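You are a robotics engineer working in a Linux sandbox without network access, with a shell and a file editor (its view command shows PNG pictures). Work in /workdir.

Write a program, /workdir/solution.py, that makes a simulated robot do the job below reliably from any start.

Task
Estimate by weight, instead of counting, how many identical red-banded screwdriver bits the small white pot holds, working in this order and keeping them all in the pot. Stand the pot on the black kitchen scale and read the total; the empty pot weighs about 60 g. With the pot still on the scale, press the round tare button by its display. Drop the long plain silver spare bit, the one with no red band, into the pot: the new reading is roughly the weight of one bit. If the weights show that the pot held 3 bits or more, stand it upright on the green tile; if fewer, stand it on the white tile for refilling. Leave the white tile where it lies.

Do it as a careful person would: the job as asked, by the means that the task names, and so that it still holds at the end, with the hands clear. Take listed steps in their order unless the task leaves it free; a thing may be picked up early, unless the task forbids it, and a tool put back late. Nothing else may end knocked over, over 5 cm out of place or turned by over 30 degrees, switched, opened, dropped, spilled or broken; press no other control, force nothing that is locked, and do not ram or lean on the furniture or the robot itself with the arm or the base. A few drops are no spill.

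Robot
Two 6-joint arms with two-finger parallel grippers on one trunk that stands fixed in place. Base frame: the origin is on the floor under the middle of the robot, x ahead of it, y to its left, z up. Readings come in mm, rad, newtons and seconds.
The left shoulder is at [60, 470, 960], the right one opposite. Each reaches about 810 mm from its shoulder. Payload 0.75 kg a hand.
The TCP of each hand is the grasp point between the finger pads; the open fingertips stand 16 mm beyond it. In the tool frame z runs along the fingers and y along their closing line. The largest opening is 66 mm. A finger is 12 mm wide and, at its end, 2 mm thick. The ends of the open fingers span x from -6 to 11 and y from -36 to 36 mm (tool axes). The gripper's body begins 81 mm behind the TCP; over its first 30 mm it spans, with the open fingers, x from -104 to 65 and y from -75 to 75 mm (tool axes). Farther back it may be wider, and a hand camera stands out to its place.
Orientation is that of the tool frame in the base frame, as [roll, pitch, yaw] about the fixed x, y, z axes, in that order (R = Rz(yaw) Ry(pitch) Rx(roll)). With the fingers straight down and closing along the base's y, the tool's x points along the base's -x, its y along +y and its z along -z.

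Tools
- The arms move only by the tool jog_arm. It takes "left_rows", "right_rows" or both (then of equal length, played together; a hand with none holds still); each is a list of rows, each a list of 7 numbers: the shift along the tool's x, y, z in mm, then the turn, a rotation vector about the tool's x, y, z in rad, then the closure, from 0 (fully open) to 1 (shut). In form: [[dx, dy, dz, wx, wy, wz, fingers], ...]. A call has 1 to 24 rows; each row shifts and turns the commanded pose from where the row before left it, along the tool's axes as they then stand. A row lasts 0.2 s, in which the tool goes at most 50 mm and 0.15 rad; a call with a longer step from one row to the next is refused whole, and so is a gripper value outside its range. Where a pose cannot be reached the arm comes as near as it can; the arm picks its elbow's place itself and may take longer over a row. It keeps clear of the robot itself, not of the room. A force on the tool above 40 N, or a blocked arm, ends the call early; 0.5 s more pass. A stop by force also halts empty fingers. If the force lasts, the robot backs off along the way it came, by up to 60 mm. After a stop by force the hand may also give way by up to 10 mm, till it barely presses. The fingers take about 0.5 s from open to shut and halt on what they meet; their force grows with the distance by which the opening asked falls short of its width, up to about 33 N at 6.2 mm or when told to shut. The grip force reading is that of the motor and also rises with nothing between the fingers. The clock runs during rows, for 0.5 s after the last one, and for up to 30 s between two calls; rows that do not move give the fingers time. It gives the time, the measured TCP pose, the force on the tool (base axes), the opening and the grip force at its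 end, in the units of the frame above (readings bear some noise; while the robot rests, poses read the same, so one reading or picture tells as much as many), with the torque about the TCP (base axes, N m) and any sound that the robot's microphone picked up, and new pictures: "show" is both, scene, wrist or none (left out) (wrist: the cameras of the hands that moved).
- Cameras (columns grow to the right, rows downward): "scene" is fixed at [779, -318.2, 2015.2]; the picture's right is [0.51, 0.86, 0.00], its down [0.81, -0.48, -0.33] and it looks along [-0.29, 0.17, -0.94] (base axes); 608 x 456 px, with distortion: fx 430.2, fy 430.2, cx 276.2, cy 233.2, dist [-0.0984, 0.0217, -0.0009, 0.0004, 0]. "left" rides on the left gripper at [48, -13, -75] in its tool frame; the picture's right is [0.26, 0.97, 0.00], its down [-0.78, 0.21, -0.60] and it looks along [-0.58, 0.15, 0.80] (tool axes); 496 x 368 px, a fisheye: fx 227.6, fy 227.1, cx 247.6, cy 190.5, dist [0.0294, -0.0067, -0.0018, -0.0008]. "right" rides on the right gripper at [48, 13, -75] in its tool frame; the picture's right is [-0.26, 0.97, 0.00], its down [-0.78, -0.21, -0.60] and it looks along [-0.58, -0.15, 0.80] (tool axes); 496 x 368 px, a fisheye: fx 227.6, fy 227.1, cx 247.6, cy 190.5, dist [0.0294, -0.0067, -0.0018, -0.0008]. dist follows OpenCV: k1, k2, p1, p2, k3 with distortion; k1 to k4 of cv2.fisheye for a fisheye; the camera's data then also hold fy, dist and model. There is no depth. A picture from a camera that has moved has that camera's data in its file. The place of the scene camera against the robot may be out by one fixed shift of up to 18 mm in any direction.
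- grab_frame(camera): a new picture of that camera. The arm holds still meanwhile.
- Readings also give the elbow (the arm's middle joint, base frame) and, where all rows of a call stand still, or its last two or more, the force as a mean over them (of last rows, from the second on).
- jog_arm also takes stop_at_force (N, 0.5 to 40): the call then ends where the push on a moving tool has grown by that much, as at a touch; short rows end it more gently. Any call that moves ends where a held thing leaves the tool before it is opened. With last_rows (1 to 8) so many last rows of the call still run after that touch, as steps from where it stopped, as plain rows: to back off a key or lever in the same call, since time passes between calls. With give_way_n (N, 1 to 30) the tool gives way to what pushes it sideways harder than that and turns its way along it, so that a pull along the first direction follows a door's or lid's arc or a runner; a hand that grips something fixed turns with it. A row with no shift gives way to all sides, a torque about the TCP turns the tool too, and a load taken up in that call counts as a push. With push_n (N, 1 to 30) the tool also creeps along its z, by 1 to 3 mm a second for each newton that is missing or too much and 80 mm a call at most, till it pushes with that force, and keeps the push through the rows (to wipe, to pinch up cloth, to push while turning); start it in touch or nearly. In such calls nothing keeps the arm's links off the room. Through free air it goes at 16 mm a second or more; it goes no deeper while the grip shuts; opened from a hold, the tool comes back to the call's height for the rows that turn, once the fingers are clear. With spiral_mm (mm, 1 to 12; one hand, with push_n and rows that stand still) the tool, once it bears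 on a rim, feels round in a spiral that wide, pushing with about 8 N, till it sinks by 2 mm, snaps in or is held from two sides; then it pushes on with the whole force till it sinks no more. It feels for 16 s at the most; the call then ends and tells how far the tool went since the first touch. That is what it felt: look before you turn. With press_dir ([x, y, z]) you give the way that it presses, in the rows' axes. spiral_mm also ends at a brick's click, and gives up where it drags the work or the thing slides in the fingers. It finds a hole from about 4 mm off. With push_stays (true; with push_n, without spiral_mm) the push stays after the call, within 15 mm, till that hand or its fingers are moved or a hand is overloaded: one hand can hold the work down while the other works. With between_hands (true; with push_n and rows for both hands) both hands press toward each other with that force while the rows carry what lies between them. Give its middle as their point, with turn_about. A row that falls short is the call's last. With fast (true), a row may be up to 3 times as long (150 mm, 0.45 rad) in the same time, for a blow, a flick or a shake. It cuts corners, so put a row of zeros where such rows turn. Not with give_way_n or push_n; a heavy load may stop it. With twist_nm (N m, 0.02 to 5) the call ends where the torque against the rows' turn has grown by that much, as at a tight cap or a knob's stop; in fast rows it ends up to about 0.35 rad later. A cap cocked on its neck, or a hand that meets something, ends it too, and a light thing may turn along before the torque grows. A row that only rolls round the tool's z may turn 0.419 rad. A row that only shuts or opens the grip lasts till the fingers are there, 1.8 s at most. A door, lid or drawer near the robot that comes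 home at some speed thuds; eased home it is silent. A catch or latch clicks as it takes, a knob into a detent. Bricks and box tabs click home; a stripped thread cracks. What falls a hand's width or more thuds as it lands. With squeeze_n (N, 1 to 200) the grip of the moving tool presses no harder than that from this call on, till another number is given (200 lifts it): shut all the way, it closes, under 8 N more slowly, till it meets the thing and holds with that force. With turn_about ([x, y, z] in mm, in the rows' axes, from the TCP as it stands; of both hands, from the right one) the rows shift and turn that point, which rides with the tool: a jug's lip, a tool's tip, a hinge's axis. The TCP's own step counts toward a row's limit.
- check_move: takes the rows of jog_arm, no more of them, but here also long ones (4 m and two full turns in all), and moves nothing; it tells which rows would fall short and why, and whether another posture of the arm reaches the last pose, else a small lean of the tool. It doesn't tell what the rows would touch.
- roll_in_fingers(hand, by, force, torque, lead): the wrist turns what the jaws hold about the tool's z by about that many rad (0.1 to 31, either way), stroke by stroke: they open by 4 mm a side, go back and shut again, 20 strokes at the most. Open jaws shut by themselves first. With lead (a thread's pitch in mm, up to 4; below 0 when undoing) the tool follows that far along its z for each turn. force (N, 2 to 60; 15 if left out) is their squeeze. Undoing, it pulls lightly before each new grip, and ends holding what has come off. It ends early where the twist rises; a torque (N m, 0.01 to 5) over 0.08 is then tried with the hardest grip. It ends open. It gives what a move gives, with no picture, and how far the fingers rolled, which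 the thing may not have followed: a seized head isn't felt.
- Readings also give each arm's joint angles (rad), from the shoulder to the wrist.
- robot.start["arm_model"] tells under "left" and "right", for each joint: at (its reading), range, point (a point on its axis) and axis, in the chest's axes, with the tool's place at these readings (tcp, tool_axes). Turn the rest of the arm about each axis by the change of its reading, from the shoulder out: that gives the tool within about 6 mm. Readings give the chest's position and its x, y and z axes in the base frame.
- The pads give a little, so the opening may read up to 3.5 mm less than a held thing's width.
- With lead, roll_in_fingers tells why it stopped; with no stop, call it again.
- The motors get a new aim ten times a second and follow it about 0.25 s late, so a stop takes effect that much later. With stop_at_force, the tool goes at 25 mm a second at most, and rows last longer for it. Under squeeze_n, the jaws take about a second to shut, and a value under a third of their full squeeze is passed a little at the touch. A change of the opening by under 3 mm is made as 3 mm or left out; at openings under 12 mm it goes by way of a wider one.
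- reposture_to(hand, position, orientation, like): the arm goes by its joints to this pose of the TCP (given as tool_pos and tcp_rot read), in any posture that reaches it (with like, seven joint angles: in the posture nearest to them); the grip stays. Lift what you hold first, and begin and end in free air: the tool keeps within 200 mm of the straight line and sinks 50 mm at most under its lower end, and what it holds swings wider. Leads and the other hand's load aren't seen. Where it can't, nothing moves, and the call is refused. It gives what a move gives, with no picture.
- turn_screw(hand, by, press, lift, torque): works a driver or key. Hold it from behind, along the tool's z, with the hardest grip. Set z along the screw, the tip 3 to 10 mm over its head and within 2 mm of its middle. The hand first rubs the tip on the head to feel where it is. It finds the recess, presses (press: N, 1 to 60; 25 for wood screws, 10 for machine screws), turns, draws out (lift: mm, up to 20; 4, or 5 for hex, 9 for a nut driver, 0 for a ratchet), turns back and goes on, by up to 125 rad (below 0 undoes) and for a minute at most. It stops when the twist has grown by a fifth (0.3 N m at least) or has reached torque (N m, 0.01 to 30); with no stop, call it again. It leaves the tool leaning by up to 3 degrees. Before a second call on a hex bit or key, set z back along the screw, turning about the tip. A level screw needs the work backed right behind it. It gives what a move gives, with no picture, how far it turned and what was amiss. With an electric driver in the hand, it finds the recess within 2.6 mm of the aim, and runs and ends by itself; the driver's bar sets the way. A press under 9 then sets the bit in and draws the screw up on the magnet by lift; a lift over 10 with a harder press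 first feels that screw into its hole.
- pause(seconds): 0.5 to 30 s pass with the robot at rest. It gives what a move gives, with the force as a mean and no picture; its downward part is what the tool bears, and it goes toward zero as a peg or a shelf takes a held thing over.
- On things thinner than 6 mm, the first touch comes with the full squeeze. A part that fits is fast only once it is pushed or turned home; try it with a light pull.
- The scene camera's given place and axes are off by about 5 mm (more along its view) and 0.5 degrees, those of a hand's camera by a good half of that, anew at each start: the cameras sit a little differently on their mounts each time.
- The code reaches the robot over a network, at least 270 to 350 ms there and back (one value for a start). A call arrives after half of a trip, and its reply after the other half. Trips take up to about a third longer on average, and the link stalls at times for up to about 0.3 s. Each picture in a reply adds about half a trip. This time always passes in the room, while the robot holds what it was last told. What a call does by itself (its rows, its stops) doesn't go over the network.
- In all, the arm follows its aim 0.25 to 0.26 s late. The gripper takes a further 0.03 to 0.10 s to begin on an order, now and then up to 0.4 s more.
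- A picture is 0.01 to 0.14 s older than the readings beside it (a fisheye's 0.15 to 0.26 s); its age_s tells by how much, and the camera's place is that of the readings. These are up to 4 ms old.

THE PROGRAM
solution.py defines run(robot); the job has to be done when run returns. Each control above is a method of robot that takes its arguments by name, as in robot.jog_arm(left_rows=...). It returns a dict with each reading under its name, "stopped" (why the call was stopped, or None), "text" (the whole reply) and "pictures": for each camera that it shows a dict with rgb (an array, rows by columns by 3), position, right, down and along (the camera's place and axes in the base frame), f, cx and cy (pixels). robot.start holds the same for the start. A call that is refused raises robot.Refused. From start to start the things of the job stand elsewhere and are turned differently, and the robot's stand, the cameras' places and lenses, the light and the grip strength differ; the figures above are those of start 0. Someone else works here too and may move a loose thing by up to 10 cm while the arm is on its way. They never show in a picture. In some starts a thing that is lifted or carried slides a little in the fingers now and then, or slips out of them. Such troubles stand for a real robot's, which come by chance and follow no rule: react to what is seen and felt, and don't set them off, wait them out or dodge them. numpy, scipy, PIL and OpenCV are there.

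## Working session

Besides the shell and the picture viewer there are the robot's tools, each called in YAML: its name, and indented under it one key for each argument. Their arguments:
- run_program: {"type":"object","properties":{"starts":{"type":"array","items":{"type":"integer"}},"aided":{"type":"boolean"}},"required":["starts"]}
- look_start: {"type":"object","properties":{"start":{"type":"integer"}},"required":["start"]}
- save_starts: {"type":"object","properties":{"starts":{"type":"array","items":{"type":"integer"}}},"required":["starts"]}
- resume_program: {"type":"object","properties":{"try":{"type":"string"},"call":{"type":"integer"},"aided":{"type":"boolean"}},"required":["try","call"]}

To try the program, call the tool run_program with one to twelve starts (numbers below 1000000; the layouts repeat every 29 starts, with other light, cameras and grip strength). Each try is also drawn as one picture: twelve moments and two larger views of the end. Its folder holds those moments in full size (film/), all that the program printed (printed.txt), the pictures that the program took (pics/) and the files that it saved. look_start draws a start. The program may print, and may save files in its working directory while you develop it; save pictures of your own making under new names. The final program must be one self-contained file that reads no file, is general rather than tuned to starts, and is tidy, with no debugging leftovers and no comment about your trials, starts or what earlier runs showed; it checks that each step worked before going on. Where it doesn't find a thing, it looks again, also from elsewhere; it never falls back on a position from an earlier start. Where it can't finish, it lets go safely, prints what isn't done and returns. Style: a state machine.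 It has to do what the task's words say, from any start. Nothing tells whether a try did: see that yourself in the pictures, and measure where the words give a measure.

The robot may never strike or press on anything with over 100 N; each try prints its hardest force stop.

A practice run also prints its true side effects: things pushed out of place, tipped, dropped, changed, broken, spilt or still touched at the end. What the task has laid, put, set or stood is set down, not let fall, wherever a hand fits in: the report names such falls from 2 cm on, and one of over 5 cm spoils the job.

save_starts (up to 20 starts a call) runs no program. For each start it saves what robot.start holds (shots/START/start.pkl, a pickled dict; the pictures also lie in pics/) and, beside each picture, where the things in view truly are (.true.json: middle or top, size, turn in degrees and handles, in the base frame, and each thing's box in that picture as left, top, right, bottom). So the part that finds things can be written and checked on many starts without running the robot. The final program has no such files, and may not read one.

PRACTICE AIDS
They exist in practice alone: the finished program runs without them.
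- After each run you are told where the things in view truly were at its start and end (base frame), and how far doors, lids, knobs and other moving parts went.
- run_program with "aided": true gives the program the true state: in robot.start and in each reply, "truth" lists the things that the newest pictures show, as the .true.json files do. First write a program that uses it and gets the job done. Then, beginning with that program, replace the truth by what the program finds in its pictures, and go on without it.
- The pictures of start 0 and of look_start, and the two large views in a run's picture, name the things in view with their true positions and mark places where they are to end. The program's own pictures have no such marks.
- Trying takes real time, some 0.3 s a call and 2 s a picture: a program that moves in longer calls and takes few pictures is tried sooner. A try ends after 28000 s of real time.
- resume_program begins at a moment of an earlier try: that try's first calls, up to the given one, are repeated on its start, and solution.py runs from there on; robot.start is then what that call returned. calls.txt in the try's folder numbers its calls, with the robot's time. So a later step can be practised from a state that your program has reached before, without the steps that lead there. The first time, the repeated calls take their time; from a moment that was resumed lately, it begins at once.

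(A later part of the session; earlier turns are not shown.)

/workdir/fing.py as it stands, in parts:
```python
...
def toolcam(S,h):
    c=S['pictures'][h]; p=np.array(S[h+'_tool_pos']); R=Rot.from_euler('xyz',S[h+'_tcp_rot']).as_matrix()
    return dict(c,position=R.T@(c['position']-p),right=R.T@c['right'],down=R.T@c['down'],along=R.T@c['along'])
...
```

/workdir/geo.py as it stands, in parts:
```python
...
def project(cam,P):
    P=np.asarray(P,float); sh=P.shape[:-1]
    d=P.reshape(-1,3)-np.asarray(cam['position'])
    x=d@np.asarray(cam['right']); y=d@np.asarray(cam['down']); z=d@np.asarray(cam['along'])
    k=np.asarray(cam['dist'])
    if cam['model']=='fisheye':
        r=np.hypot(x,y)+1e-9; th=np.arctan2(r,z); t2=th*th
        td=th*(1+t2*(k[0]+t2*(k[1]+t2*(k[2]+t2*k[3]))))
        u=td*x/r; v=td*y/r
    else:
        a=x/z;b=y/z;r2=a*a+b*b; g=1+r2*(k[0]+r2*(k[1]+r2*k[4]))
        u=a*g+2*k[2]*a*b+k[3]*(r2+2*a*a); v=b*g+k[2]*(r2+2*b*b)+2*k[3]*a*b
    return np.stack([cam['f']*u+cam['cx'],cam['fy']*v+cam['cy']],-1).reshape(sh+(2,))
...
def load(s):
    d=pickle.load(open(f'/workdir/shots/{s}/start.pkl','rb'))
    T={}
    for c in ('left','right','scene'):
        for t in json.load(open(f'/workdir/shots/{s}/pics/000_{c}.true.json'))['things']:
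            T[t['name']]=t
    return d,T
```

View /tmp/a.png

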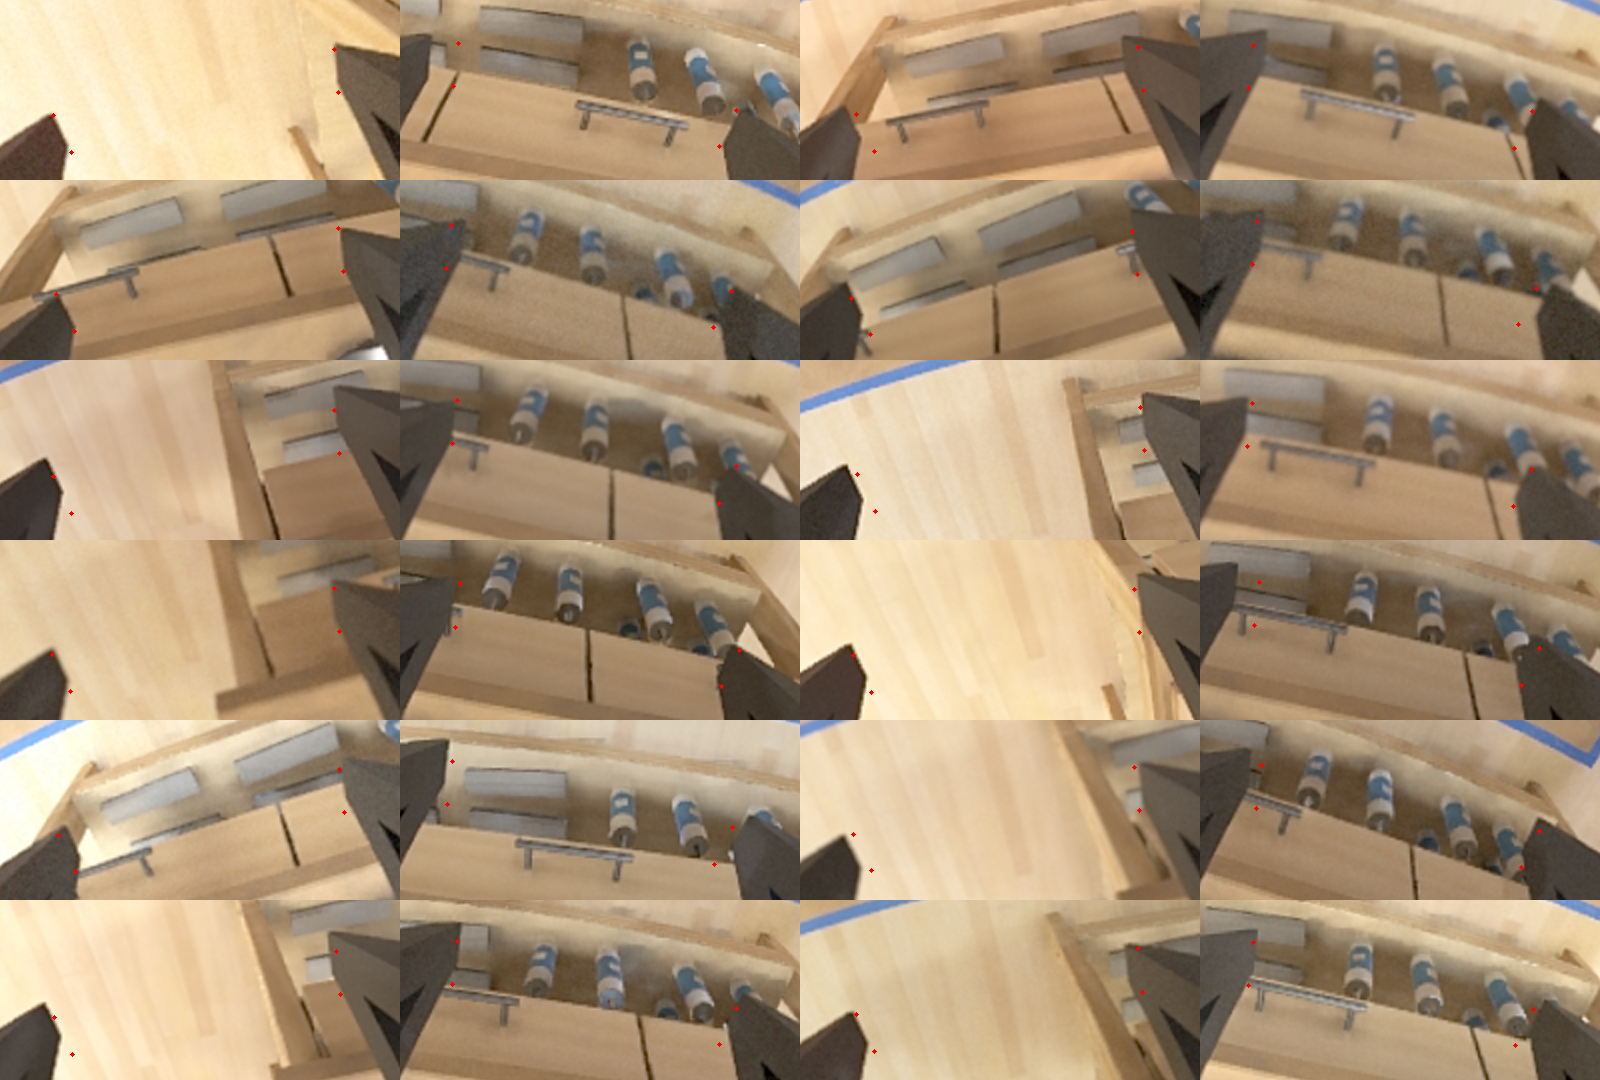

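```bash
cd /workdir; cat > fing2.py <<'E'
from fing import *
def lines(v,w=66):
    A=np.array([v[0],v[1],v[2]]);B=np.array([v[3],v[4],v[5]]);C=np.array([v[6],v[7],-45]);D=np.array([v[8],v[9],-25])
    out=[]
    for sg in(1,-1):
        f=lambda P:np.array([P[0],sg*(P[1]+w/2),P[2]])
        for P,Q,lo,hi,n in((D,A,.1,.93,14),(A,B,.2,.8,5),(B,C,.05,.75,16)):
            P,Q=f(P),f(Q); s=np.linspace(lo,hi,n)[:,None]; out.append((P+(Q-P)*s,np.tile((Q-P)/np.linalg.norm(Q-P)*sg,(n,1))))
    return np.vstack([o[0] for o in out]),np.vstack([o[1] for o in out])
def meas(c,v,t,w,rng):
    g=cv2.GaussianBlur(np.log(c['rgb'][...,0].astype(np.float32)+30),(0,0),.8)
    P,T=lines(v,w); uv=project(c,P+t); d=project(c,P+t+T*.3)-uv; n=np.c_[-d[:,1],d[:,0]]; n/=np.linalg.norm(n,axis=1)[:,None]
    s=np.arange(-rng-1,rng+1.01,.5); X=(uv[:,None]+n[:,None]*s[None,:,None]).astype(np.float32)
    val=cv2.remap(g,X[...,0],X[...,1],cv2.INTER_LINEAR); d=val[:,4:]-val[:,:-4]; s=s[2:-2]
    k=np.clip(d.argmax(1),1,len(s)-2); i=np.arange(len(k)); a,b,cc=d[i,k-1],d[i,k],d[i,k+1]
    off=s[k]+.5*np.clip(.5*(a-cc)/np.minimum(a-2*b+cc,-1e-6),-1,1)
    return uv+n*off[:,None],n,b>.15
C=[]
for s in range(40):
    S=pickle.load(open(f'shots/{s}/start.pkl','rb'))
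    for h in('right','left'): C.append(toolcam(S,h))
v=np.array([6,.3,16,-3,0,16,-30,10,14,20.]); T=np.zeros((len(C),3))
for it,rng in enumerate((14,10,6,4,3)):
    M=[meas(c,v,t,66,rng) for c,t in zip(C,T)]
    def f(x):
        P,_=lines(x[:10]); o=[]
        for k,(c,(U,n,ok)) in enumerate(zip(C,M)): o.append(((project(c,P+x[10+3*k:13+3*k])-U)*n).sum(1)*ok)
        return np.r_[np.concatenate(o),x[10:]*.15,(x[[2,5]]-16)*3,x[4]*3]
    from scipy.sparse import lil_matrix
    n=70; Sp=lil_matrix((n*len(C)+3*len(C)+3,10+3*len(C))); Sp[:,:10]=1
    for k in range(len(C)): Sp[n*k:n*k+n,10+3*k:13+3*k]=1
    for k in range(3*len(C)): Sp[n*len(C)+k,10+k]=1
    r=least_squares(f,np.r_[v,T.ravel()],loss='soft_l1',f_scale=.5,jac_sparsity=Sp,max_nfev=25); v=r.x[:10];T=r.x[10:].reshape(-1,3)
    print(v,np.median(np.abs(r.fun)),T[::2].mean(0),T[1::2].mean(0),T.std(0),np.abs(T).max(0))
ims=[]
for c,t in list(zip(C,T))[:4]:
    im=cv2.resize((255*(c['rgb']/255)**.6).astype(np.uint8),None,fx=1.5,fy=1.5)
    for u in project(c,lines(v)[0]+t): cv2.circle(im,tuple(np.int32(u*1.5+.75)),1,(255,0,0),-1)
    ims.append(im[150:])
Image.fromarray(np.vstack([np.hstack(ims[i:i+2]) for i in (0,2)])).save('/tmp/a.png')
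E
time python3 fing2.py
```

```text
[  8.63   0.24  16.66  -1.39  -0.01  15.02 -22.49   5.66  15.73  22.15] 0.24665969672545035 [ 0.26 -0.43  0.46] [-0.09 -0.24 -0.59] [2.22 1.77 3.54] [6.14 4.82 9.76]
[  8.68   0.26  16.55  -1.06  -0.1   15.7  -22.9    5.95  15.95  21.74] 0.22284138135500187 [ 0.26 -0.42  0.55] [-0.1  -0.26 -0.66] [2.23 1.76 3.45] [6.12 4.77 9.86]
[  8.64   0.34  16.72  -1.05  -0.14  15.55 -22.96   5.99  15.95  21.89] 0.20628611683068693 [ 0.2  -0.47  0.63] [-0.12 -0.26 -0.73] [2.24 1.77 3.48] [6.14 4.79 9.93]
[  8.67   0.34  16.7   -1.    -0.15  15.54 -22.89   5.98  16.    21.83] 0.20263095134323342 [ 0.16 -0.46  0.63] [-0.16 -0.26 -0.72] [2.23 1.77 3.48] [6.17 4.8  9.94]
[  8.71   0.35  16.71  -0.97  -0.14  15.53 -22.86   5.99  16.05  21.84] 0.1969469100435129 [ 0.11 -0.47  0.64] [-0.21 -0.26 -0.74] [2.23 1.77 3.48] [6.22 4.79 9.94]
real	0m8.962s
user	0m8.925s
sys	0m0.172s
```

View /tmp/a.png

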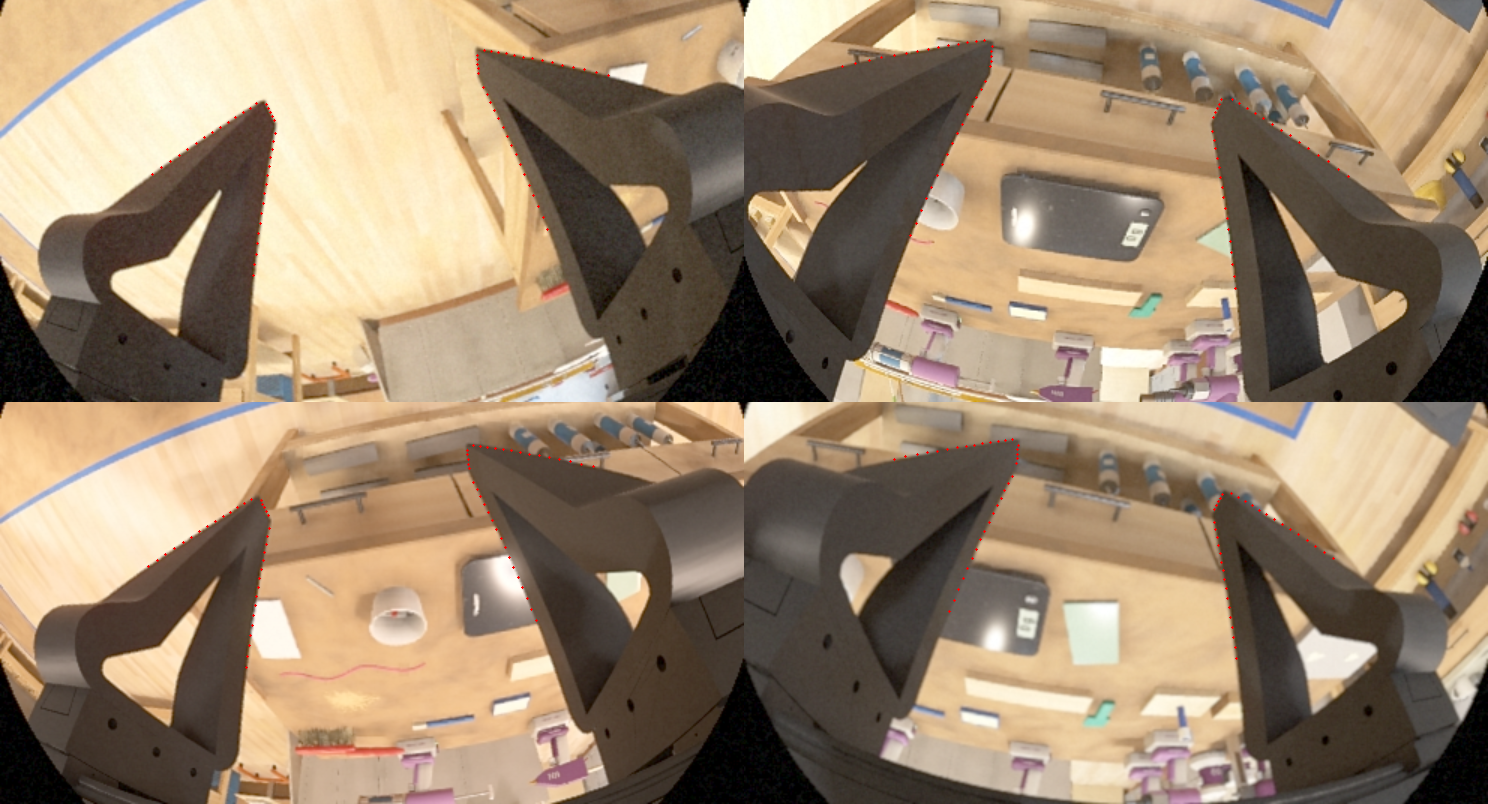

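```bash
cd /workdir; mkdir -p src; cat > src/a_head.py <<'E'
"""Estimate by weight how many bits the pot holds, then stand it on the matching tile.

The scene camera finds the things roughly. Before a hand acts on a thing, the thing's outline
is fitted in that hand's camera, which also corrects the hand's read orientation. The job itself
is the state machine in class Job. Lengths are in mm and angles in rad, in the base frame.
"""
from dataclasses import dataclass, replace

import cv2
import numpy as np
from scipy.optimize import least_squares
from scipy.spatial.transform import Rotation

# The task.
EMPTY_POT_GRAMS = 60.0
ENOUGH_BITS = 3

# The things. A thing's own frame has its origin in the middle of its foot.
BENCH_Z = 860.0
BENCH_X = (470.0, 830.0)            # the part of the room that is searched
BENCH_Y = (-760.0, 620.0)
POT_HEIGHT, POT_RIM, POT_FOOT, POT_WALL = 50.0, 39.5, 35.0, 2.0
SCALE_SIZE, SCALE_HEIGHT, SCALE_CORNER = (170.0, 220.0), 18.0, 22.0
PAN_MIDDLE = np.array([0.0, -18.0, SCALE_HEIGHT])
DISPLAY_SIZE, DISPLAY_MIDDLE = (61.0, 25.0), np.array([0.0, 86.3, 19.5])
BUTTON_TOP = np.array([-55.0, 86.0, 21.0])
TILE_SIZE, TILE_HEIGHT = (150.0, 74.0), 8.0
BIT_SIZE, BIT_HEIGHT = (50.0, 7.0), 6.4

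# The gripper, in the tool frame; a finger's y counts from its gripping face.
FULL_OPENING = 66.0
FINGERTIP = np.array([3.8, 0.0, 16.0])
FINGER_EDGE = np.array([[16.0, 21.8, -25.0], [8.7, 0.3, 16.7], [-1.0, -0.1, 15.5], [-22.9, 6.0, -45.0]])
FINGER_SOLIDS = (
    np.array([[8.7, 0, 16.7], [-1, 0, 15.5], [19, 28, -37], [19, 5, -37], [-30, 8, -62], [-30, 32, -62]]),
    np.array([[x, y, z] for x, z in ((19, -37), (25, -42), (28, -48), (27, -56), (10, -75), (-20, -60))
              for y in (3, 26)]),
)

UP = np.array([0.0, 0.0, 1.0])
DEG = np.pi / 180


def turn(vector):
    """The rotation matrix (or matrices) of a rotation vector (or vectors)."""
    return Rotation.from_rotvec(vector).as_matrix()


def turn_vector(matrix):
    return Rotation.from_matrix(matrix).as_rotvec()


def heading(angle):
    return np.array([np.cos(angle), np.sin(angle), 0.0])


def level_distance(a, b):
    return float(np.hypot(*(np.asarray(a) - b)[:2]))


def ramp(value, low, high):
    return np.clip((value - low) / (high - low), 0.0, 1.0)


@dataclass
class Thing:
    kind: str                       # "pot", "scale", "green tile", "white tile" or "bit"
    place: np.ndarray
    yaw: float = 0.0

    def to_base(self, points):
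        return np.asarray(points) @ turn(UP * self.yaw).T + self.place

    def to_own(self, points):
        return (np.asarray(points) - self.place) @ turn(UP * self.yaw)
E
cat > src/b_view.py <<'E'


# ---------------------------------------------------------------------------------------------
# Pictures

class View:
    """A picture with its camera's pose, and the two features that tell things from the bench:
    how light a pixel is, and how pale (free of the bench's orange)."""

    def __init__(self, picture):
        self.lens = picture
        self.eye = np.array(picture["position"], float)
        self.axes = Rotation.from_matrix([picture[k] for k in ("right", "down", "along")]).as_matrix()
        self.pivot = self.eye
        self.rgb = np.asarray(picture["rgb"], np.float32)
        soft = cv2.GaussianBlur(self.rgb, (0, 0), 0.7)
        self.light = np.log(soft.mean(2) + 25)
        self.pale = np.log((soft[..., 2] + 20) / (soft[..., 0] + 20))
        self.hidden = np.ones(self.light.shape, np.float32)
        self.hidden[2:-2, 2:-2] = 0
        if picture["model"] == "fisheye":
            rows, columns = np.indices(self.light.shape)
            height, width = self.light.shape
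            self.hidden[np.hypot(columns - width / 2, rows - height / 2) > 0.485 * width] = 1

    def project(self, points):
        x, y, z = np.moveaxis((points - self.eye) @ self.axes.T, -1, 0)
        k = self.lens["dist"]
        if self.lens["model"] == "fisheye":
            radius = np.hypot(x, y) + 1e-9
            angle = np.minimum(np.arctan2(radius, z), 1.6)
            a2 = angle * angle
            gain = angle * (1 + a2 * (k[0] + a2 * (k[1] + a2 * (k[2] + a2 * k[3])))) / radius
            u, v = gain * x, gain * y
        else:
            x, y = x / z, y / z
            r2 = np.minimum(x * x + y * y, 2.0)
            gain = 1 + r2 * (k[0] + r2 * (k[1] + r2 * k[4]))
            u = gain * x + 2 * k[2] * x * y + k[3] * (r2 + 2 * x * x)
            v = gain * y + 2 * k[3] * x * y + k[2] * (r2 + 2 * y * y)
        return np.stack([self.lens["f"] * u + self.lens["cx"], self.lens["fy"] * v + self.lens["cy"]], -1)

    @staticmethod
    def sample(image, pixels):
        """The image's values at a grid of pixels."""
        return cv2.remap(image, pixels.astype(np.float32), None, cv2.INTER_LINEAR,
                         borderMode=cv2.BORDER_REPLICATE)

    def hide(self, solid, margin=4):
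        """Leave out of all fits what lies behind this convex solid."""
        share = np.linspace(0, 1, 5)[:, None, None, None]
        points = (solid[:, None] * share + solid[None] * (1 - share)).reshape(-1, 3)
        hull = cv2.convexHull(np.round(self.project(points)).astype(np.int32))
        cv2.fillConvexPoly(self.hidden, hull, 1.0)
        cv2.polylines(self.hidden, [hull], True, 1.0, 2 * margin)

    def normals(self, points, tangents):
        """Where outline points appear, and the outline's outward normals there."""
        pixels = self.project(points)
        along = self.project(points + 0.3 * tangents) - pixels
        along /= np.linalg.norm(along, axis=1)[:, None] + 1e-9
        return pixels, np.stack([-along[:, 1], along[:, 0]], 1)

    def contrast(self, pixels, normals, gains, gap):
        """How much each pixel looks like an outline of the kind that its gains describe
        (1 is a clear edge), and whether it is in sight."""
        inner, outer = pixels - gap * normals, pixels + gap * normals
        light_in, light_out = self.sample(self.light, inner), self.sample(self.light, outer)
        paler = self.sample(self.pale, inner) - self.sample(self.pale, outer)
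        line = self.sample(self.light, pixels) - np.maximum(light_in, light_out)
        strength = (np.maximum(gains[..., 0] * paler, 0) + np.maximum(gains[..., 1] * (light_in - light_out), 0)
                    + np.maximum(gains[..., 2] * line, 0))
        seen = self.sample(self.hidden, inner) + self.sample(self.hidden, outer) < 0.1
        return strength * seen, seen

    def edges(self, pixels, normals, gains, reach):
        """The best edge along each normal: its offset in pixels, its strength, and if in sight."""
        steps = np.arange(-reach - 0.5, reach + 0.6, 0.5)
        grid = pixels[:, None] + normals[:, None] * steps[:, None]
        strength, seen = self.contrast(grid, normals[:, None], gains[:, None], 1.5)
        best = (strength * np.exp(-0.5 * (steps / reach) ** 2))[:, 1:-1].argmax(1) + 1
        before, peak, after = (strength[np.arange(len(best)), best + i] for i in (-1, 0, 1))
        shift = np.clip(0.5 * (before - after) / np.minimum(before - 2 * peak + after, -1e-6), -1, 1)
        return steps[best] + 0.5 * shift, peak, seen[:, len(steps) // 2]


# ---------------------------------------------------------------------------------------------
# Outlines: points, tangents (anticlockwise as the camera sees them) and gains for
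# [paler inside, lighter inside, a thin light line], all in the thing's own frame.

def rectangle(size, middle, step, corner=0.0):
    """Points round a level rectangle, and its outward normals there."""
    points, normals = [], []
    for side in range(4):
        out, along = heading(side * np.pi / 2), heading((side + 1) * np.pi / 2)
        depth, half = size[side % 2] / 2, size[1 - side % 2] / 2 - max(corner, 1.5)
        for s in np.linspace(-half, half, max(3, int(2 * half / step))):
            points.append(out * depth + along * s)
            normals.append(out)
        for angle in np.linspace(0, np.pi / 2, 6)[1:-1] if corner else ():
            normals.append(heading(side * np.pi / 2 + angle))
            points.append(out * (depth - corner) + along * half + normals[-1] * corner)
    return np.array(points) + middle, np.array(normals)


def outline_part(points, tangents, gains):
    return points, tangents, np.broadcast_to(gains, (len(points), 3))


def pot_outline(eye):
    angles = np.linspace(0, 2 * np.pi, 56, endpoint=False)
    out = np.stack([np.cos(angles), np.sin(angles), 0 * angles], 1)
    along = np.cross(UP, out)
    rim, foot = out * POT_RIM + UP * POT_HEIGHT, out * POT_FOOT
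    slope = (POT_RIM - POT_FOOT) / POT_HEIGHT
    facing = ((out - slope * UP) * (eye - rim)).sum(1) / np.linalg.norm(eye - rim, axis=1)
    far, near, gains = facing < 0, facing > 0.12, [5.0, 2.0, 0.0]
    parts = [outline_part(rim[far], along[far], gains),
             outline_part(foot[~far], along[~far], gains),
             outline_part((rim - out * POT_WALL / 2)[near], along[near], [0.0, 0.0, 8.0])]
    cosine = (POT_FOOT + slope * eye[2]) / max(np.hypot(*eye[:2]), 1e-6)
    for side in (1, -1) if abs(cosine) < 0.9 else ():
        flank = heading(np.arctan2(eye[1], eye[0]) + side * np.arccos(cosine))
        rise = flank * slope + UP
        heights = np.linspace(4, POT_HEIGHT - 4, 9)[:, None]
        parts.append(outline_part(flank * POT_FOOT + rise * heights, np.tile(side * rise, (9, 1)), gains))
    return parts


def scale_outline(eye):
    points, out = rectangle(SCALE_SIZE, UP * SCALE_HEIGHT, 6.0, SCALE_CORNER)
    sharp = ((eye - points) * out).sum(1) < 0.25 * (eye[2] - SCALE_HEIGHT)
    window, window_out = rectangle(DISPLAY_SIZE, DISPLAY_MIDDLE, 3.5)
    return [outline_part(points[sharp], np.cross(UP, out[sharp]), [2.0, -2.0, 0.0]),
            outline_part(window, np.cross(UP, window_out), [0.0, 2.5, 0.0])]


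def tile_outline(eye):
    points, out = rectangle(TILE_SIZE, UP * TILE_HEIGHT, 5.0)
    side_shows = ((eye - points) * out).sum(1) > 0.25 * eye[2]
    return [outline_part(points, np.cross(UP, out), np.where(side_shows[:, None], [0, 4.0, 0], [3.0, 2.0, 0]))]


def bit_outline(eye):
    points, out = rectangle(BIT_SIZE, UP * BIT_HEIGHT / 2, 3.0)
    across = np.cross(eye - UP * BIT_HEIGHT / 2, [1.0, 0.0, 0.0])
    points = points + points[:, 1:2] * (across / np.linalg.norm(across) - [0, 1, 0])
    return [outline_part(points, np.cross(UP, out), [4.0, 2.5, 0.0])]


OUTLINES = {"pot": pot_outline, "scale": scale_outline, "bit": bit_outline,
            "green tile": tile_outline, "white tile": tile_outline}


def outline(thing, eye):
    return [np.concatenate(column) for column in zip(*OUTLINES[thing.kind](thing.to_own(eye)))]


@dataclass
class Fit:
    thing: Thing
    camera_turn: np.ndarray         # how the camera is turned about its pivot from its given pose
    support: float                  # the share of the outline in sight that lies on an edge
    in_sight: float                 # the share of the outline that is in sight


def fit_outline(view, guess, spread, tries=1500):
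    """Fit a thing's outline to a picture. Spread tells how far off the guess may be: sideways,
    in height, in yaw, and in the turn of the camera."""
    spread = np.maximum(np.array(spread, float)[[0, 0, 1, 2, 3, 3, 3]], 1e-4)

    def placed(points, changes):
        changes = np.atleast_2d(changes) * spread
        world = points @ turn(UP * (guess.yaw + changes[:, 3:4])).transpose(0, 2, 1)
        world += (guess.place + changes[:, :3] - view.pivot)[:, None]
        return world @ turn(changes[:, 4:]) + view.pivot

    def moved(change):
        return Thing(guess.kind, guess.place + (change * spread)[:3], guess.yaw + (change * spread)[3])

    def traced(change):
        eye = turn((change * spread)[4:]) @ (view.eye - view.pivot) + view.pivot
        points, tangents, gains = outline(moved(change), eye)
        world = placed(points, change)[0]
        return (points, gains, *view.normals(world, placed(points + tangents, change)[0] - world))

    def polish(change):
        for reach in (5.0, 3.0, 2.0):
            points, gains, pixels, normals = traced(change)
            offsets, strength, seen = view.edges(pixels, normals, gains, reach)
            targets = pixels + offsets[:, None] * normals
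            weights = ramp(strength, 0.25, 0.8) * seen

            def misfit(trial):
                errors = ((view.project(placed(points, trial)[0]) - targets) * normals).sum(1)
                return np.r_[weights * errors / np.sqrt(1 + (3 * errors / reach) ** 2), 1.2 * trial]

            change = least_squares(misfit, change, max_nfev=8).x
        _, gains, pixels, normals = traced(change)
        offsets, strength, seen = view.edges(pixels, normals, gains, 3.0)
        on_edge = ramp(strength, 0.2, 0.5) * ramp(np.abs(offsets), 2.0, 1.0) * seen
        return Fit(moved(change), (change * spread)[4:], on_edge.sum() / max(seen.sum(), 15), seen.mean())

    random = np.random.default_rng(0)
    changes, best = random.normal(size=(tries, 7)), np.zeros(7)
    size = np.ptp(traced(best)[2], axis=0).max()
    for gap, jitter in ((10.0, 0.35), (7.0, 0.2), (5.0, 0.1), (3.0, 0.05)):
        points, gains, _, normals = traced(best)
        strength, seen = view.contrast(view.project(placed(points[::2], changes)), normals[::2], gains[::2],
                                       np.clip(size / 12, 2.0, gap))
        score = (np.minimum(strength, 1.0) + 0.3 * ~seen).mean(1) - 0.004 * (changes ** 2).sum(1)
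        leaders = changes[np.argsort(-score)[:tries // 40]]
        best = leaders[0]
        changes = np.repeat(leaders, 20, axis=0)
        changes[1:] += jitter * random.normal(size=changes[1:].shape) * random.uniform(size=(len(changes) - 1, 1))
    return max((polish(change) for change in leaders[:9:4]), key=lambda fit: fit.support * np.sqrt(fit.in_sight))
E
cat > src/c_search.py <<'E'


# ---------------------------------------------------------------------------------------------
# Searching a whole picture

class BenchMap:
    """A picture redrawn as a plan of the level at one height, with colours set against the bench's."""

    def __init__(self, view, height, step):
        x, y = np.meshgrid(np.arange(*BENCH_X, step), np.arange(*BENCH_Y, step))
        self.points, self.step = np.stack([x, y, np.full_like(x, height)], -1), step
        pixels = view.project(self.points)
        self.seen = view.sample(view.hidden, pixels) < 0.1
        red, green, blue = np.moveaxis(np.log(view.sample(view.rgb, pixels) + 20), -1, 0)
        features = view.sample(view.light, pixels), blue - red, green - red
        self.light, self.pale, self.green = (
            (f - np.median(f[self.seen])) * self.seen if self.seen.any() else 0 * f for f in features)

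    def mean(self, image, size, yaw=0.0, offset=(0.0, 0.0), disc=False):
        """For each place: the image's mean over a rectangle or disc laid there."""
        half = int((np.hypot(*size) / 2 + np.hypot(*offset)) / self.step) + 2
        x, y = np.meshgrid(*[np.arange(-half, half + 1) * self.step] * 2)
        u = x * np.cos(yaw) + y * np.sin(yaw) - offset[0]
        v = y * np.cos(yaw) - x * np.sin(yaw) - offset[1]
        beyond = np.hypot(u, v) - size[0] / 2 if disc else np.maximum(abs(u) - size[0] / 2, abs(v) - size[1] / 2)
        kernel = ramp(beyond, self.step / 2, -self.step / 2)
        return cv2.filter2D(image.astype(np.float32), -1, (kernel / kernel.sum()).astype(np.float32),
                            borderType=cv2.BORDER_CONSTANT)

    def rim_mean(self, image, size, width, yaw=0.0, disc=False):
        """For each place: the image's mean over a band round a rectangle or disc laid there."""
        wider = (size[0] + 2 * width, size[1] + 2 * width)
        share = np.prod(size) / np.prod(wider)
        return (self.mean(image, wider, yaw, disc=disc) - share * self.mean(image, size, yaw, disc=disc)) / (1 - share)

    def peaks(self, kind, score_at, yaws, count, apart):
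        """The best places for a thing, as (score, thing)."""
        scores = np.array([score_at(yaw) for yaw in yaws])
        best, found = np.where(self.seen, scores.max(0), -1.0), []
        for _ in range(count):
            row, column = np.unravel_index(best.argmax(), best.shape)
            place = np.r_[self.points[row, column, :2], BENCH_Z]
            found.append((best[row, column], Thing(kind, place, yaws[scores[:, row, column].argmax()])))
            best[np.linalg.norm(self.points[..., :2] - place[:2], axis=-1) < apart] = -1.0
        return found


def scale_candidates(view):
    plan = BenchMap(view, BENCH_Z + SCALE_HEIGHT, 4.0)
    dark = ramp(plan.light, -0.25, -0.55)
    colourless = np.maximum(ramp(plan.pale, 0.2, 0.45), dark)

    def score_at(yaw):
        return (plan.mean(colourless, SCALE_SIZE, yaw) - plan.rim_mean(colourless, SCALE_SIZE, 20, yaw)
                + np.minimum(plan.mean(dark, SCALE_SIZE, yaw), 0.4) - 0.4)

    found = plan.peaks("scale", score_at, np.arange(0, 180, 6) * DEG, 1, 100)
    return found + [(score, replace(thing, yaw=thing.yaw + np.pi)) for score, thing in found]


def tile_candidates(view, kind):
    plan = BenchMap(view, BENCH_Z + TILE_HEIGHT, 3.0)
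    plain = ramp(plan.pale, 0.25, 0.45) * ramp(plan.light, -0.15, 0.05)
    greenish = plain * ramp(plan.green - 0.45 * plan.pale, 0.07, 0.15)

    def score_at(yaw):
        tint = ramp(plan.mean(greenish, TILE_SIZE, yaw), 0.03, 0.2)
        shape = plan.mean(plain, TILE_SIZE, yaw) - plan.rim_mean(plain, TILE_SIZE, 14, yaw)
        return shape * (tint if kind == "green tile" else 1 - tint)

    return plan.peaks(kind, score_at, np.arange(0, 180, 6) * DEG, 2, 80)


def pot_candidates(view):
    plan = BenchMap(view, BENCH_Z + POT_HEIGHT - 5, 3.0)
    plain = ramp(plan.pale, 0.12, 0.35) * ramp(plan.light, -0.6, -0.3)
    rim, floor = (2 * POT_RIM,) * 2, (POT_RIM,) * 2
    score = plan.rim_mean(plain, floor, POT_RIM / 2, disc=True) - plan.rim_mean(plain, rim, 18, disc=True)
    return plan.peaks("pot", lambda yaw: score, [0.0], 5, 50)


def bit_candidates(view):
    plan = BenchMap(view, BENCH_Z + BIT_HEIGHT / 2, 1.5)
    silver = np.clip(plan.pale, -0.1, 0.55) + 0.5 * np.clip(plan.light, -0.6, 0.4)
    length, width = BIT_SIZE

    def score_at(yaw):
        halves = [plan.mean(silver, (length / 2 - 2, width - 2), yaw, (s * length / 4, 0)) for s in (1, -1)]
        around = [plan.mean(silver, (length, 5), yaw, (0, s * (width + 3))) for s in (1, -1)]
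        around += [plan.mean(silver, (10, width), yaw, (s * (length / 2 + 9), 0)) for s in (1, -1)]
        return np.minimum(*halves) - np.maximum(np.max(around, 0), 0)

    return plan.peaks("bit", score_at, np.arange(0, 180, 10) * DEG, 4, 30)
E
cat > t_scene.py <<'E'
import sys,time,pickle,json
exec(''.join(open(f'/workdir/src/{n}.py').read() for n in('a_head','b_view','c_search')))
from geo import load
np.set_printoptions(precision=1,suppress=True,linewidth=200)
N={'pot':'glue pot','scale':'kitchen scale','green tile':'green subway tile','white tile':'white subway tile','bit':'long driver bit'}
for s in range(int(sys.argv[1]),int(sys.argv[2])):
    S,T=load(s); v=View(S['pictures']['scene']); t0=time.time()
    if 'kitchen scale' not in T: T['kitchen scale']=dict(centre=np.array(T['kitchen scale pan']['top'])+[0,18,0])
    o=[]
    for k,C in (('scale',scale_candidates(v)),('pot',pot_candidates(v)),('green tile',tile_candidates(v,'green tile')),('white tile',tile_candidates(v,'white tile')),('bit',bit_candidates(v))):
        if N[k] not in T: T[N[k]]=load(s%29)[1][N[k]]
        c=T[N[k]]['centre']; z=[]
        for sc,t in C[:3 if k in('pot','bit') else 2]:
            f=fit_outline(v,t,(5,12 if k=='scale' else 2,4*DEG,0),400)
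            d=level_distance(f.thing.place,c); z.append('%.2f/%.2f%s'%(sc,f.support,'*%d'%d if d<35 else ''))
        o.append(k[:3]+' '+' '.join(z))
    print(s,' | '.join(o),'%.1fs'%(time.time()-t0))
E
(python3 t_scene.py 0 20 > /tmp/o1 & python3 t_scene.py 20 40 > /tmp/o2; wait; cat /tmp/o1 /tmp/o2)
```

```text
0 sca 0.66/1.00*13 0.66/0.69*13 | pot 0.80/0.88*12 0.61/0.30 0.61/0.21 | gre 0.94/1.00*12 0.29/0.35 | whi 0.91/1.00*11 0.52/0.44 | bit 0.32/1.00*12 0.27/0.42 0.27/0.43 5.6s
1 sca 0.90/1.00*9 0.90/0.73*9 | pot 0.74/0.67*9 0.61/0.27 0.61/0.34 | gre 0.68/1.00*7 0.12/0.33 | whi 0.90/0.89*15 0.55/0.28 | bit 0.35/0.90 0.33/0.55 0.31/0.55 5.4s
2 sca 0.88/1.00*3 0.88/0.73*3 | pot 0.63/0.92*4 0.61/0.21 0.61/0.28 | gre 0.93/1.00*3 0.31/0.33 | whi 0.93/0.93*6 0.71/0.64 | bit 0.38/1.00*7 0.34/0.86 0.28/0.45 5.2s
3 sca 0.89/1.00*12 0.89/0.73*13 | pot 0.73/0.85*18 0.61/0.39 0.61/0.37 | gre 0.93/0.96*9 0.26/0.41 | whi 0.83/0.78*21 0.30/0.29 | bit 0.39/1.00*21 0.34/0.87 0.27/0.41 5.5s
4 sca 0.88/1.00*11 0.88/0.70*11 | pot 0.85/0.76*11 0.60/0.49 0.60/0.30 | gre 0.92/1.00*7 0.30/0.35 | whi 0.91/0.96*12 0.62/0.50 | bit 0.53/1.00*11 0.20/0.61 0.19/0.22 5.7s
5 sca 0.89/1.00*8 0.89/0.78*8 | pot 0.68/0.68*4 0.61/0.40 0.61/0.33 | gre 0.95/1.00*9 0.29/0.33 | whi 0.90/0.99*7 0.59/0.37 | bit 0.33/0.96 0.26/0.79 0.26/1.00*7 5.1s
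6 sca 0.86/1.00*8 0.86/0.68*8 | pot 0.80/0.86*8 0.61/0.44 0.61/0.36 | gre 0.91/1.00*6 0.32/0.38 | whi 0.92/1.00*9 0.63/0.19 | bit 0.57/1.00*8 0.30/0.52 0.20/0.48 3.9s
7 sca 0.75/1.00*3 0.75/0.69*7 | pot 0.61/0.44 0.60/0.49 0.60/0.49 | gre 0.93/1.00*7 0.41/0.41 | whi 0.92/0.94*4 0.52/0.50 | bit 0.49/1.00*1 0.26/0.54 0.22/0.53 4.7s
8 sca 0.82/1.00*11 0.82/0.75*11 | pot 0.68/0.74*10 0.61/0.35 0.61/0.28 | gre 0.92/0.96*17 0.30/0.33 | whi 0.90/0.93*11 0.67/0.50 | bit 0.37/1.00*9 0.33/0.88 0.31/0.41 4.6s
9 sca 0.51/0.90*10 0.51/0.75*10 | pot 0.69/0.77*11 0.61/0.54 0.61/0.28 | gre 0.92/1.00*21 0.30/0.34 | whi 0.92/1.00*8 0.55/0.35 | bit 0.48/1.00*12 0.25/0.53 0.22/0.54 4.4s
10 sca 0.90/0.90*9 0.90/0.75*9 | pot 0.74/0.71*12 0.61/0.34 0.61/0.25 | gre 0.90/1.00*8 0.30/0.34 | whi 0.92/1.00*12 0.61/0.18 | bit 0.33/0.87 0.29/0.72 0.28/1.00*11 6.0s
11 sca 0.93/1.00*13 0.93/0.73*13 | pot 0.69/0.80*12 0.61/0.36 0.61/0.33 | gre -0.00/0.00 0.00/0.02 | whi 0.92/1.00*12 0.88/1.00 | bit 0.32/0.86 0.26/0.24 0.25/0.46 6.0s
12 sca 0.87/1.00*15 0.87/0.72*15 | pot 0.77/0.82*14 0.61/0.44 0.60/0.26 | gre 0.92/1.00*18 0.30/0.35 | whi 0.93/1.00*12 0.69/0.51 | bit 0.27/0.90 0.27/0.54 0.23/0.97*15 5.7s
13 sca 0.89/0.91*7 0.89/0.74*6 | pot 0.77/0.79*4 0.61/0.30 0.61/0.26 | gre 0.91/1.00*5 0.13/0.33 | whi 0.94/1.00*8 0.56/0.16 | bit 0.38/1.00*8 0.35/0.66 0.32/0.93 4.8s
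14 sca 0.83/1.00*6 0.83/0.72*6 | pot 0.79/0.96*6 0.61/0.56 0.61/0.45 | gre 0.93/0.98*6 0.29/0.36 | whi 0.93/1.00*6 0.55/0.50 | bit 0.33/0.86 0.31/1.00*7 0.24/0.54 3.6s
15 sca 0.91/1.00*6 0.91/0.73*6 | pot 0.72/0.84*8 0.61/0.40 0.61/0.35 | gre 0.93/1.00*4 0.22/0.42 | whi 0.92/1.00*7 0.54/0.50 | bit 0.35/0.87 0.29/1.00*8 0.26/0.44 3.6s
16 sca 0.94/1.00*15 0.94/0.74*15 | pot 0.71/0.91*19 0.61/0.33 0.61/0.25 | gre 0.94/1.00*14 0.14/0.35 | whi 0.90/1.00*20 0.54/0.50 | bit 0.37/0.88 0.30/1.00*20 0.27/0.27 3.5s
17 sca 0.90/0.97*4 0.90/0.74*4 | pot 0.86/0.76*1 0.61/0.25 0.60/0.45 | gre 0.92/1.00*8 0.30/0.33 | whi 0.94/1.00*4 0.69/0.45 | bit 0.28/0.76*25 0.27/0.72 0.25/0.47 3.6s
18 sca 0.88/1.00*9 0.88/0.73*9 | pot 0.72/0.77*7 0.61/0.25 0.60/0.32 | gre 0.95/1.00*12 0.29/0.35 | whi 0.92/1.00*6 0.53/0.51 | bit 0.47/1.00*7 0.36/0.89 0.31/0.63 3.6s
19 sca 0.87/0.99*15 0.87/0.77*15 | pot 0.82/0.70*17 0.61/0.55 0.60/0.34 | gre 0.92/1.00*15 0.12/0.33 | whi 0.91/1.00*14 0.54/0.50 | bit 0.38/0.42 0.32/1.00*14 0.31/0.89 3.6s
20 sca 0.91/1.00*16 0.91/0.73*16 | pot 0.68/0.80*20 0.61/0.27 0.61/0.35 | gre 0.47/1.00*18 0.07/0.34 | whi 0.92/0.96*18 0.59/0.53 | bit 0.33/0.86 0.30/1.00*21 0.25/0.65 5.4s
21 sca 0.85/1.00*4 0.85/0.71*4 | pot 0.75/0.82*1 0.61/0.47 0.61/0.46 | gre 0.91/1.00*6 0.30/0.35 | whi 0.94/1.00*3 0.54/0.35 | bit 0.31/1.00*3 0.31/0.90 0.27/0.40 5.4s
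22 sca 0.92/1.00*5 0.92/0.77*5 | pot 0.66/0.60*5 0.62/0.19 0.60/0.44 | gre 0.92/1.00*10 0.22/0.33 | whi 0.91/0.88*2 0.58/0.51 | bit 0.33/0.94 0.27/0.79 0.27/1.00*2 6.0s
23 sca 0.88/1.00*15 0.88/0.78*15 | pot 0.81/0.86*11 0.61/0.52 0.61/0.49 | gre 0.93/1.00*16 0.28/0.33 | whi 0.93/1.00*13 0.55/0.53 | bit 0.35/1.00*14 0.31/0.90 0.24/0.40 5.0s
24 sca 0.91/1.00*12 0.91/0.77*12 | pot 0.80/0.78*7 0.61/0.29 0.61/0.37 | gre 0.94/1.00*15 0.31/0.35 | whi 0.92/1.00*8 0.54/0.51 | bit 0.32/0.89 0.29/1.00*9 0.23/0.45 5.2s
25 sca 0.92/0.99*8 0.92/0.74*8 | pot 0.78/0.76*5 0.61/0.44 0.61/0.28 | gre 0.94/1.00*13 0.30/0.34 | whi 0.91/1.00*7 0.74/0.52 | bit 0.35/1.00*8 0.33/0.91 0.25/0.77 4.0s
26 sca 0.89/1.00*5 0.89/0.72*5 | pot 0.78/0.83*7 0.62/0.31 0.61/0.36 | gre 0.92/1.00*4 0.30/0.33 | whi 0.89/1.00*6 0.55/0.50 | bit 0.43/1.00*5 0.37/0.86 0.28/0.40 5.9s
27 sca 0.86/1.00*4 0.86/0.74*4 | pot 0.73/0.80*9 0.61/0.30 0.61/0.22 | gre -0.00/0.17 0.00/0.18 | whi 0.89/0.87*14 0.89/1.00 | bit 0.35/1.00*10 0.33/0.88 0.31/0.31 5.9s
28 sca 0.85/0.90*9 0.85/0.73*9 | pot 0.78/0.73*11 0.61/0.44 0.61/0.24 | gre 0.90/1.00*13 0.29/0.33 | whi 0.90/1.00*8 0.61/0.50 | bit 0.36/1.00*9 0.34/0.86 0.33/0.60 5.7s
29 sca 0.60/0.88*13 0.60/0.72*14 | pot 0.84/0.73*16 0.61/0.58 0.60/0.30 | gre 0.92/1.00*24 0.28/0.34 | whi 0.91/0.97*9 0.55/0.43 | bit 0.32/1.00*14 0.22/0.41 0.20/0.90 5.6s
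30 sca 0.89/1.00*13 0.89/0.73*13 | pot 0.74/0.80*15 0.61/0.34 0.60/0.29 | gre 0.00/0.00 -0.00/0.03 | whi 0.92/1.00*12 0.89/1.00 | bit 0.34/0.86 0.31/0.68 0.29/1.00*15 5.4s
31 sca 0.94/1.00*3 0.94/0.80*3 | pot 0.63/0.96*6 0.61/0.39 0.61/0.39 | gre 0.91/1.00*4 0.30/0.33 | whi 0.95/1.00*8 0.66/0.70 | bit 0.42/1.00*6 0.32/0.88 0.22/0.36 4.2s
32 sca 0.88/0.99*11 0.88/0.71*11 | pot 0.77/0.68*9 0.61/0.34 0.61/0.48 | gre 0.93/0.95*17 0.25/0.33 | whi 0.88/0.88*6 0.55/0.41 | bit 0.32/0.86 0.31/1.00*7 0.20/0.36 3.8s
33 sca 0.92/1.00*5 0.92/0.74*5 | pot 0.74/0.89*3 0.61/0.30 0.61/0.27 | gre 0.94/1.00*4 0.15/0.53 | whi 0.92/1.00*4 0.55/0.50 | bit 0.33/0.89 0.31/1.00*2 0.28/0.53 3.6s
34 sca 0.88/0.99*22 0.88/0.73*22 | pot 0.70/0.71*23 0.61/0.35 0.61/0.23 | gre 0.93/1.00*26 0.30/0.33 | whi 0.90/0.98*20 0.53/0.34 | bit 0.37/1.00*21 0.35/0.93 0.27/0.49 4.4s
35 sca 0.84/1.00*4 0.84/0.68*4 | pot 0.76/0.77*1 0.61/0.45 0.61/0.24 | gre 0.92/1.00*4 0.33/0.46 | whi 0.92/0.94*4 0.53/0.50 | bit 0.60/1.00*4 0.23/0.48 0.23/0.29 5.8s
36 sca 0.84/1.00*10 0.84/0.73*10 | pot 0.76/0.77*11 0.61/0.36 0.61/0.31 | gre -0.00/0.00 0.00/0.00 | whi 0.94/1.00*11 0.91/1.00 | bit 0.34/1.00*11 0.33/0.86 0.31/0.60 3.8s
37 sca 0.86/1.00*15 0.86/0.82*15 | pot 0.68/0.81*18 0.61/0.52 0.59/0.31 | gre 0.91/1.00*9 0.30/0.33 | whi 0.85/0.98*22 0.65/0.55 | bit 0.30/0.88 0.25/0.80 0.25/0.71 3.7s
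38 sca 0.82/0.97*8 0.82/0.74*8 | pot 0.74/0.89*6 0.61/0.31 0.61/0.55 | gre 0.93/1.00*10 0.29/0.33 | whi 0.94/1.00*4 0.54/0.51 | bit 0.44/1.00*7 0.31/0.93 0.29/0.61 3.6s
39 sca 0.93/1.00*11 0.93/0.77*11 | pot 0.75/0.69*11 0.61/0.25 0.61/0.45 | gre 0.90/1.00*14 0.27/0.32 | whi 0.92/0.99*7 0.53/0.51 | bit 0.34/0.89 0.29/1.00*7 0.25/0.82 4.9s
```

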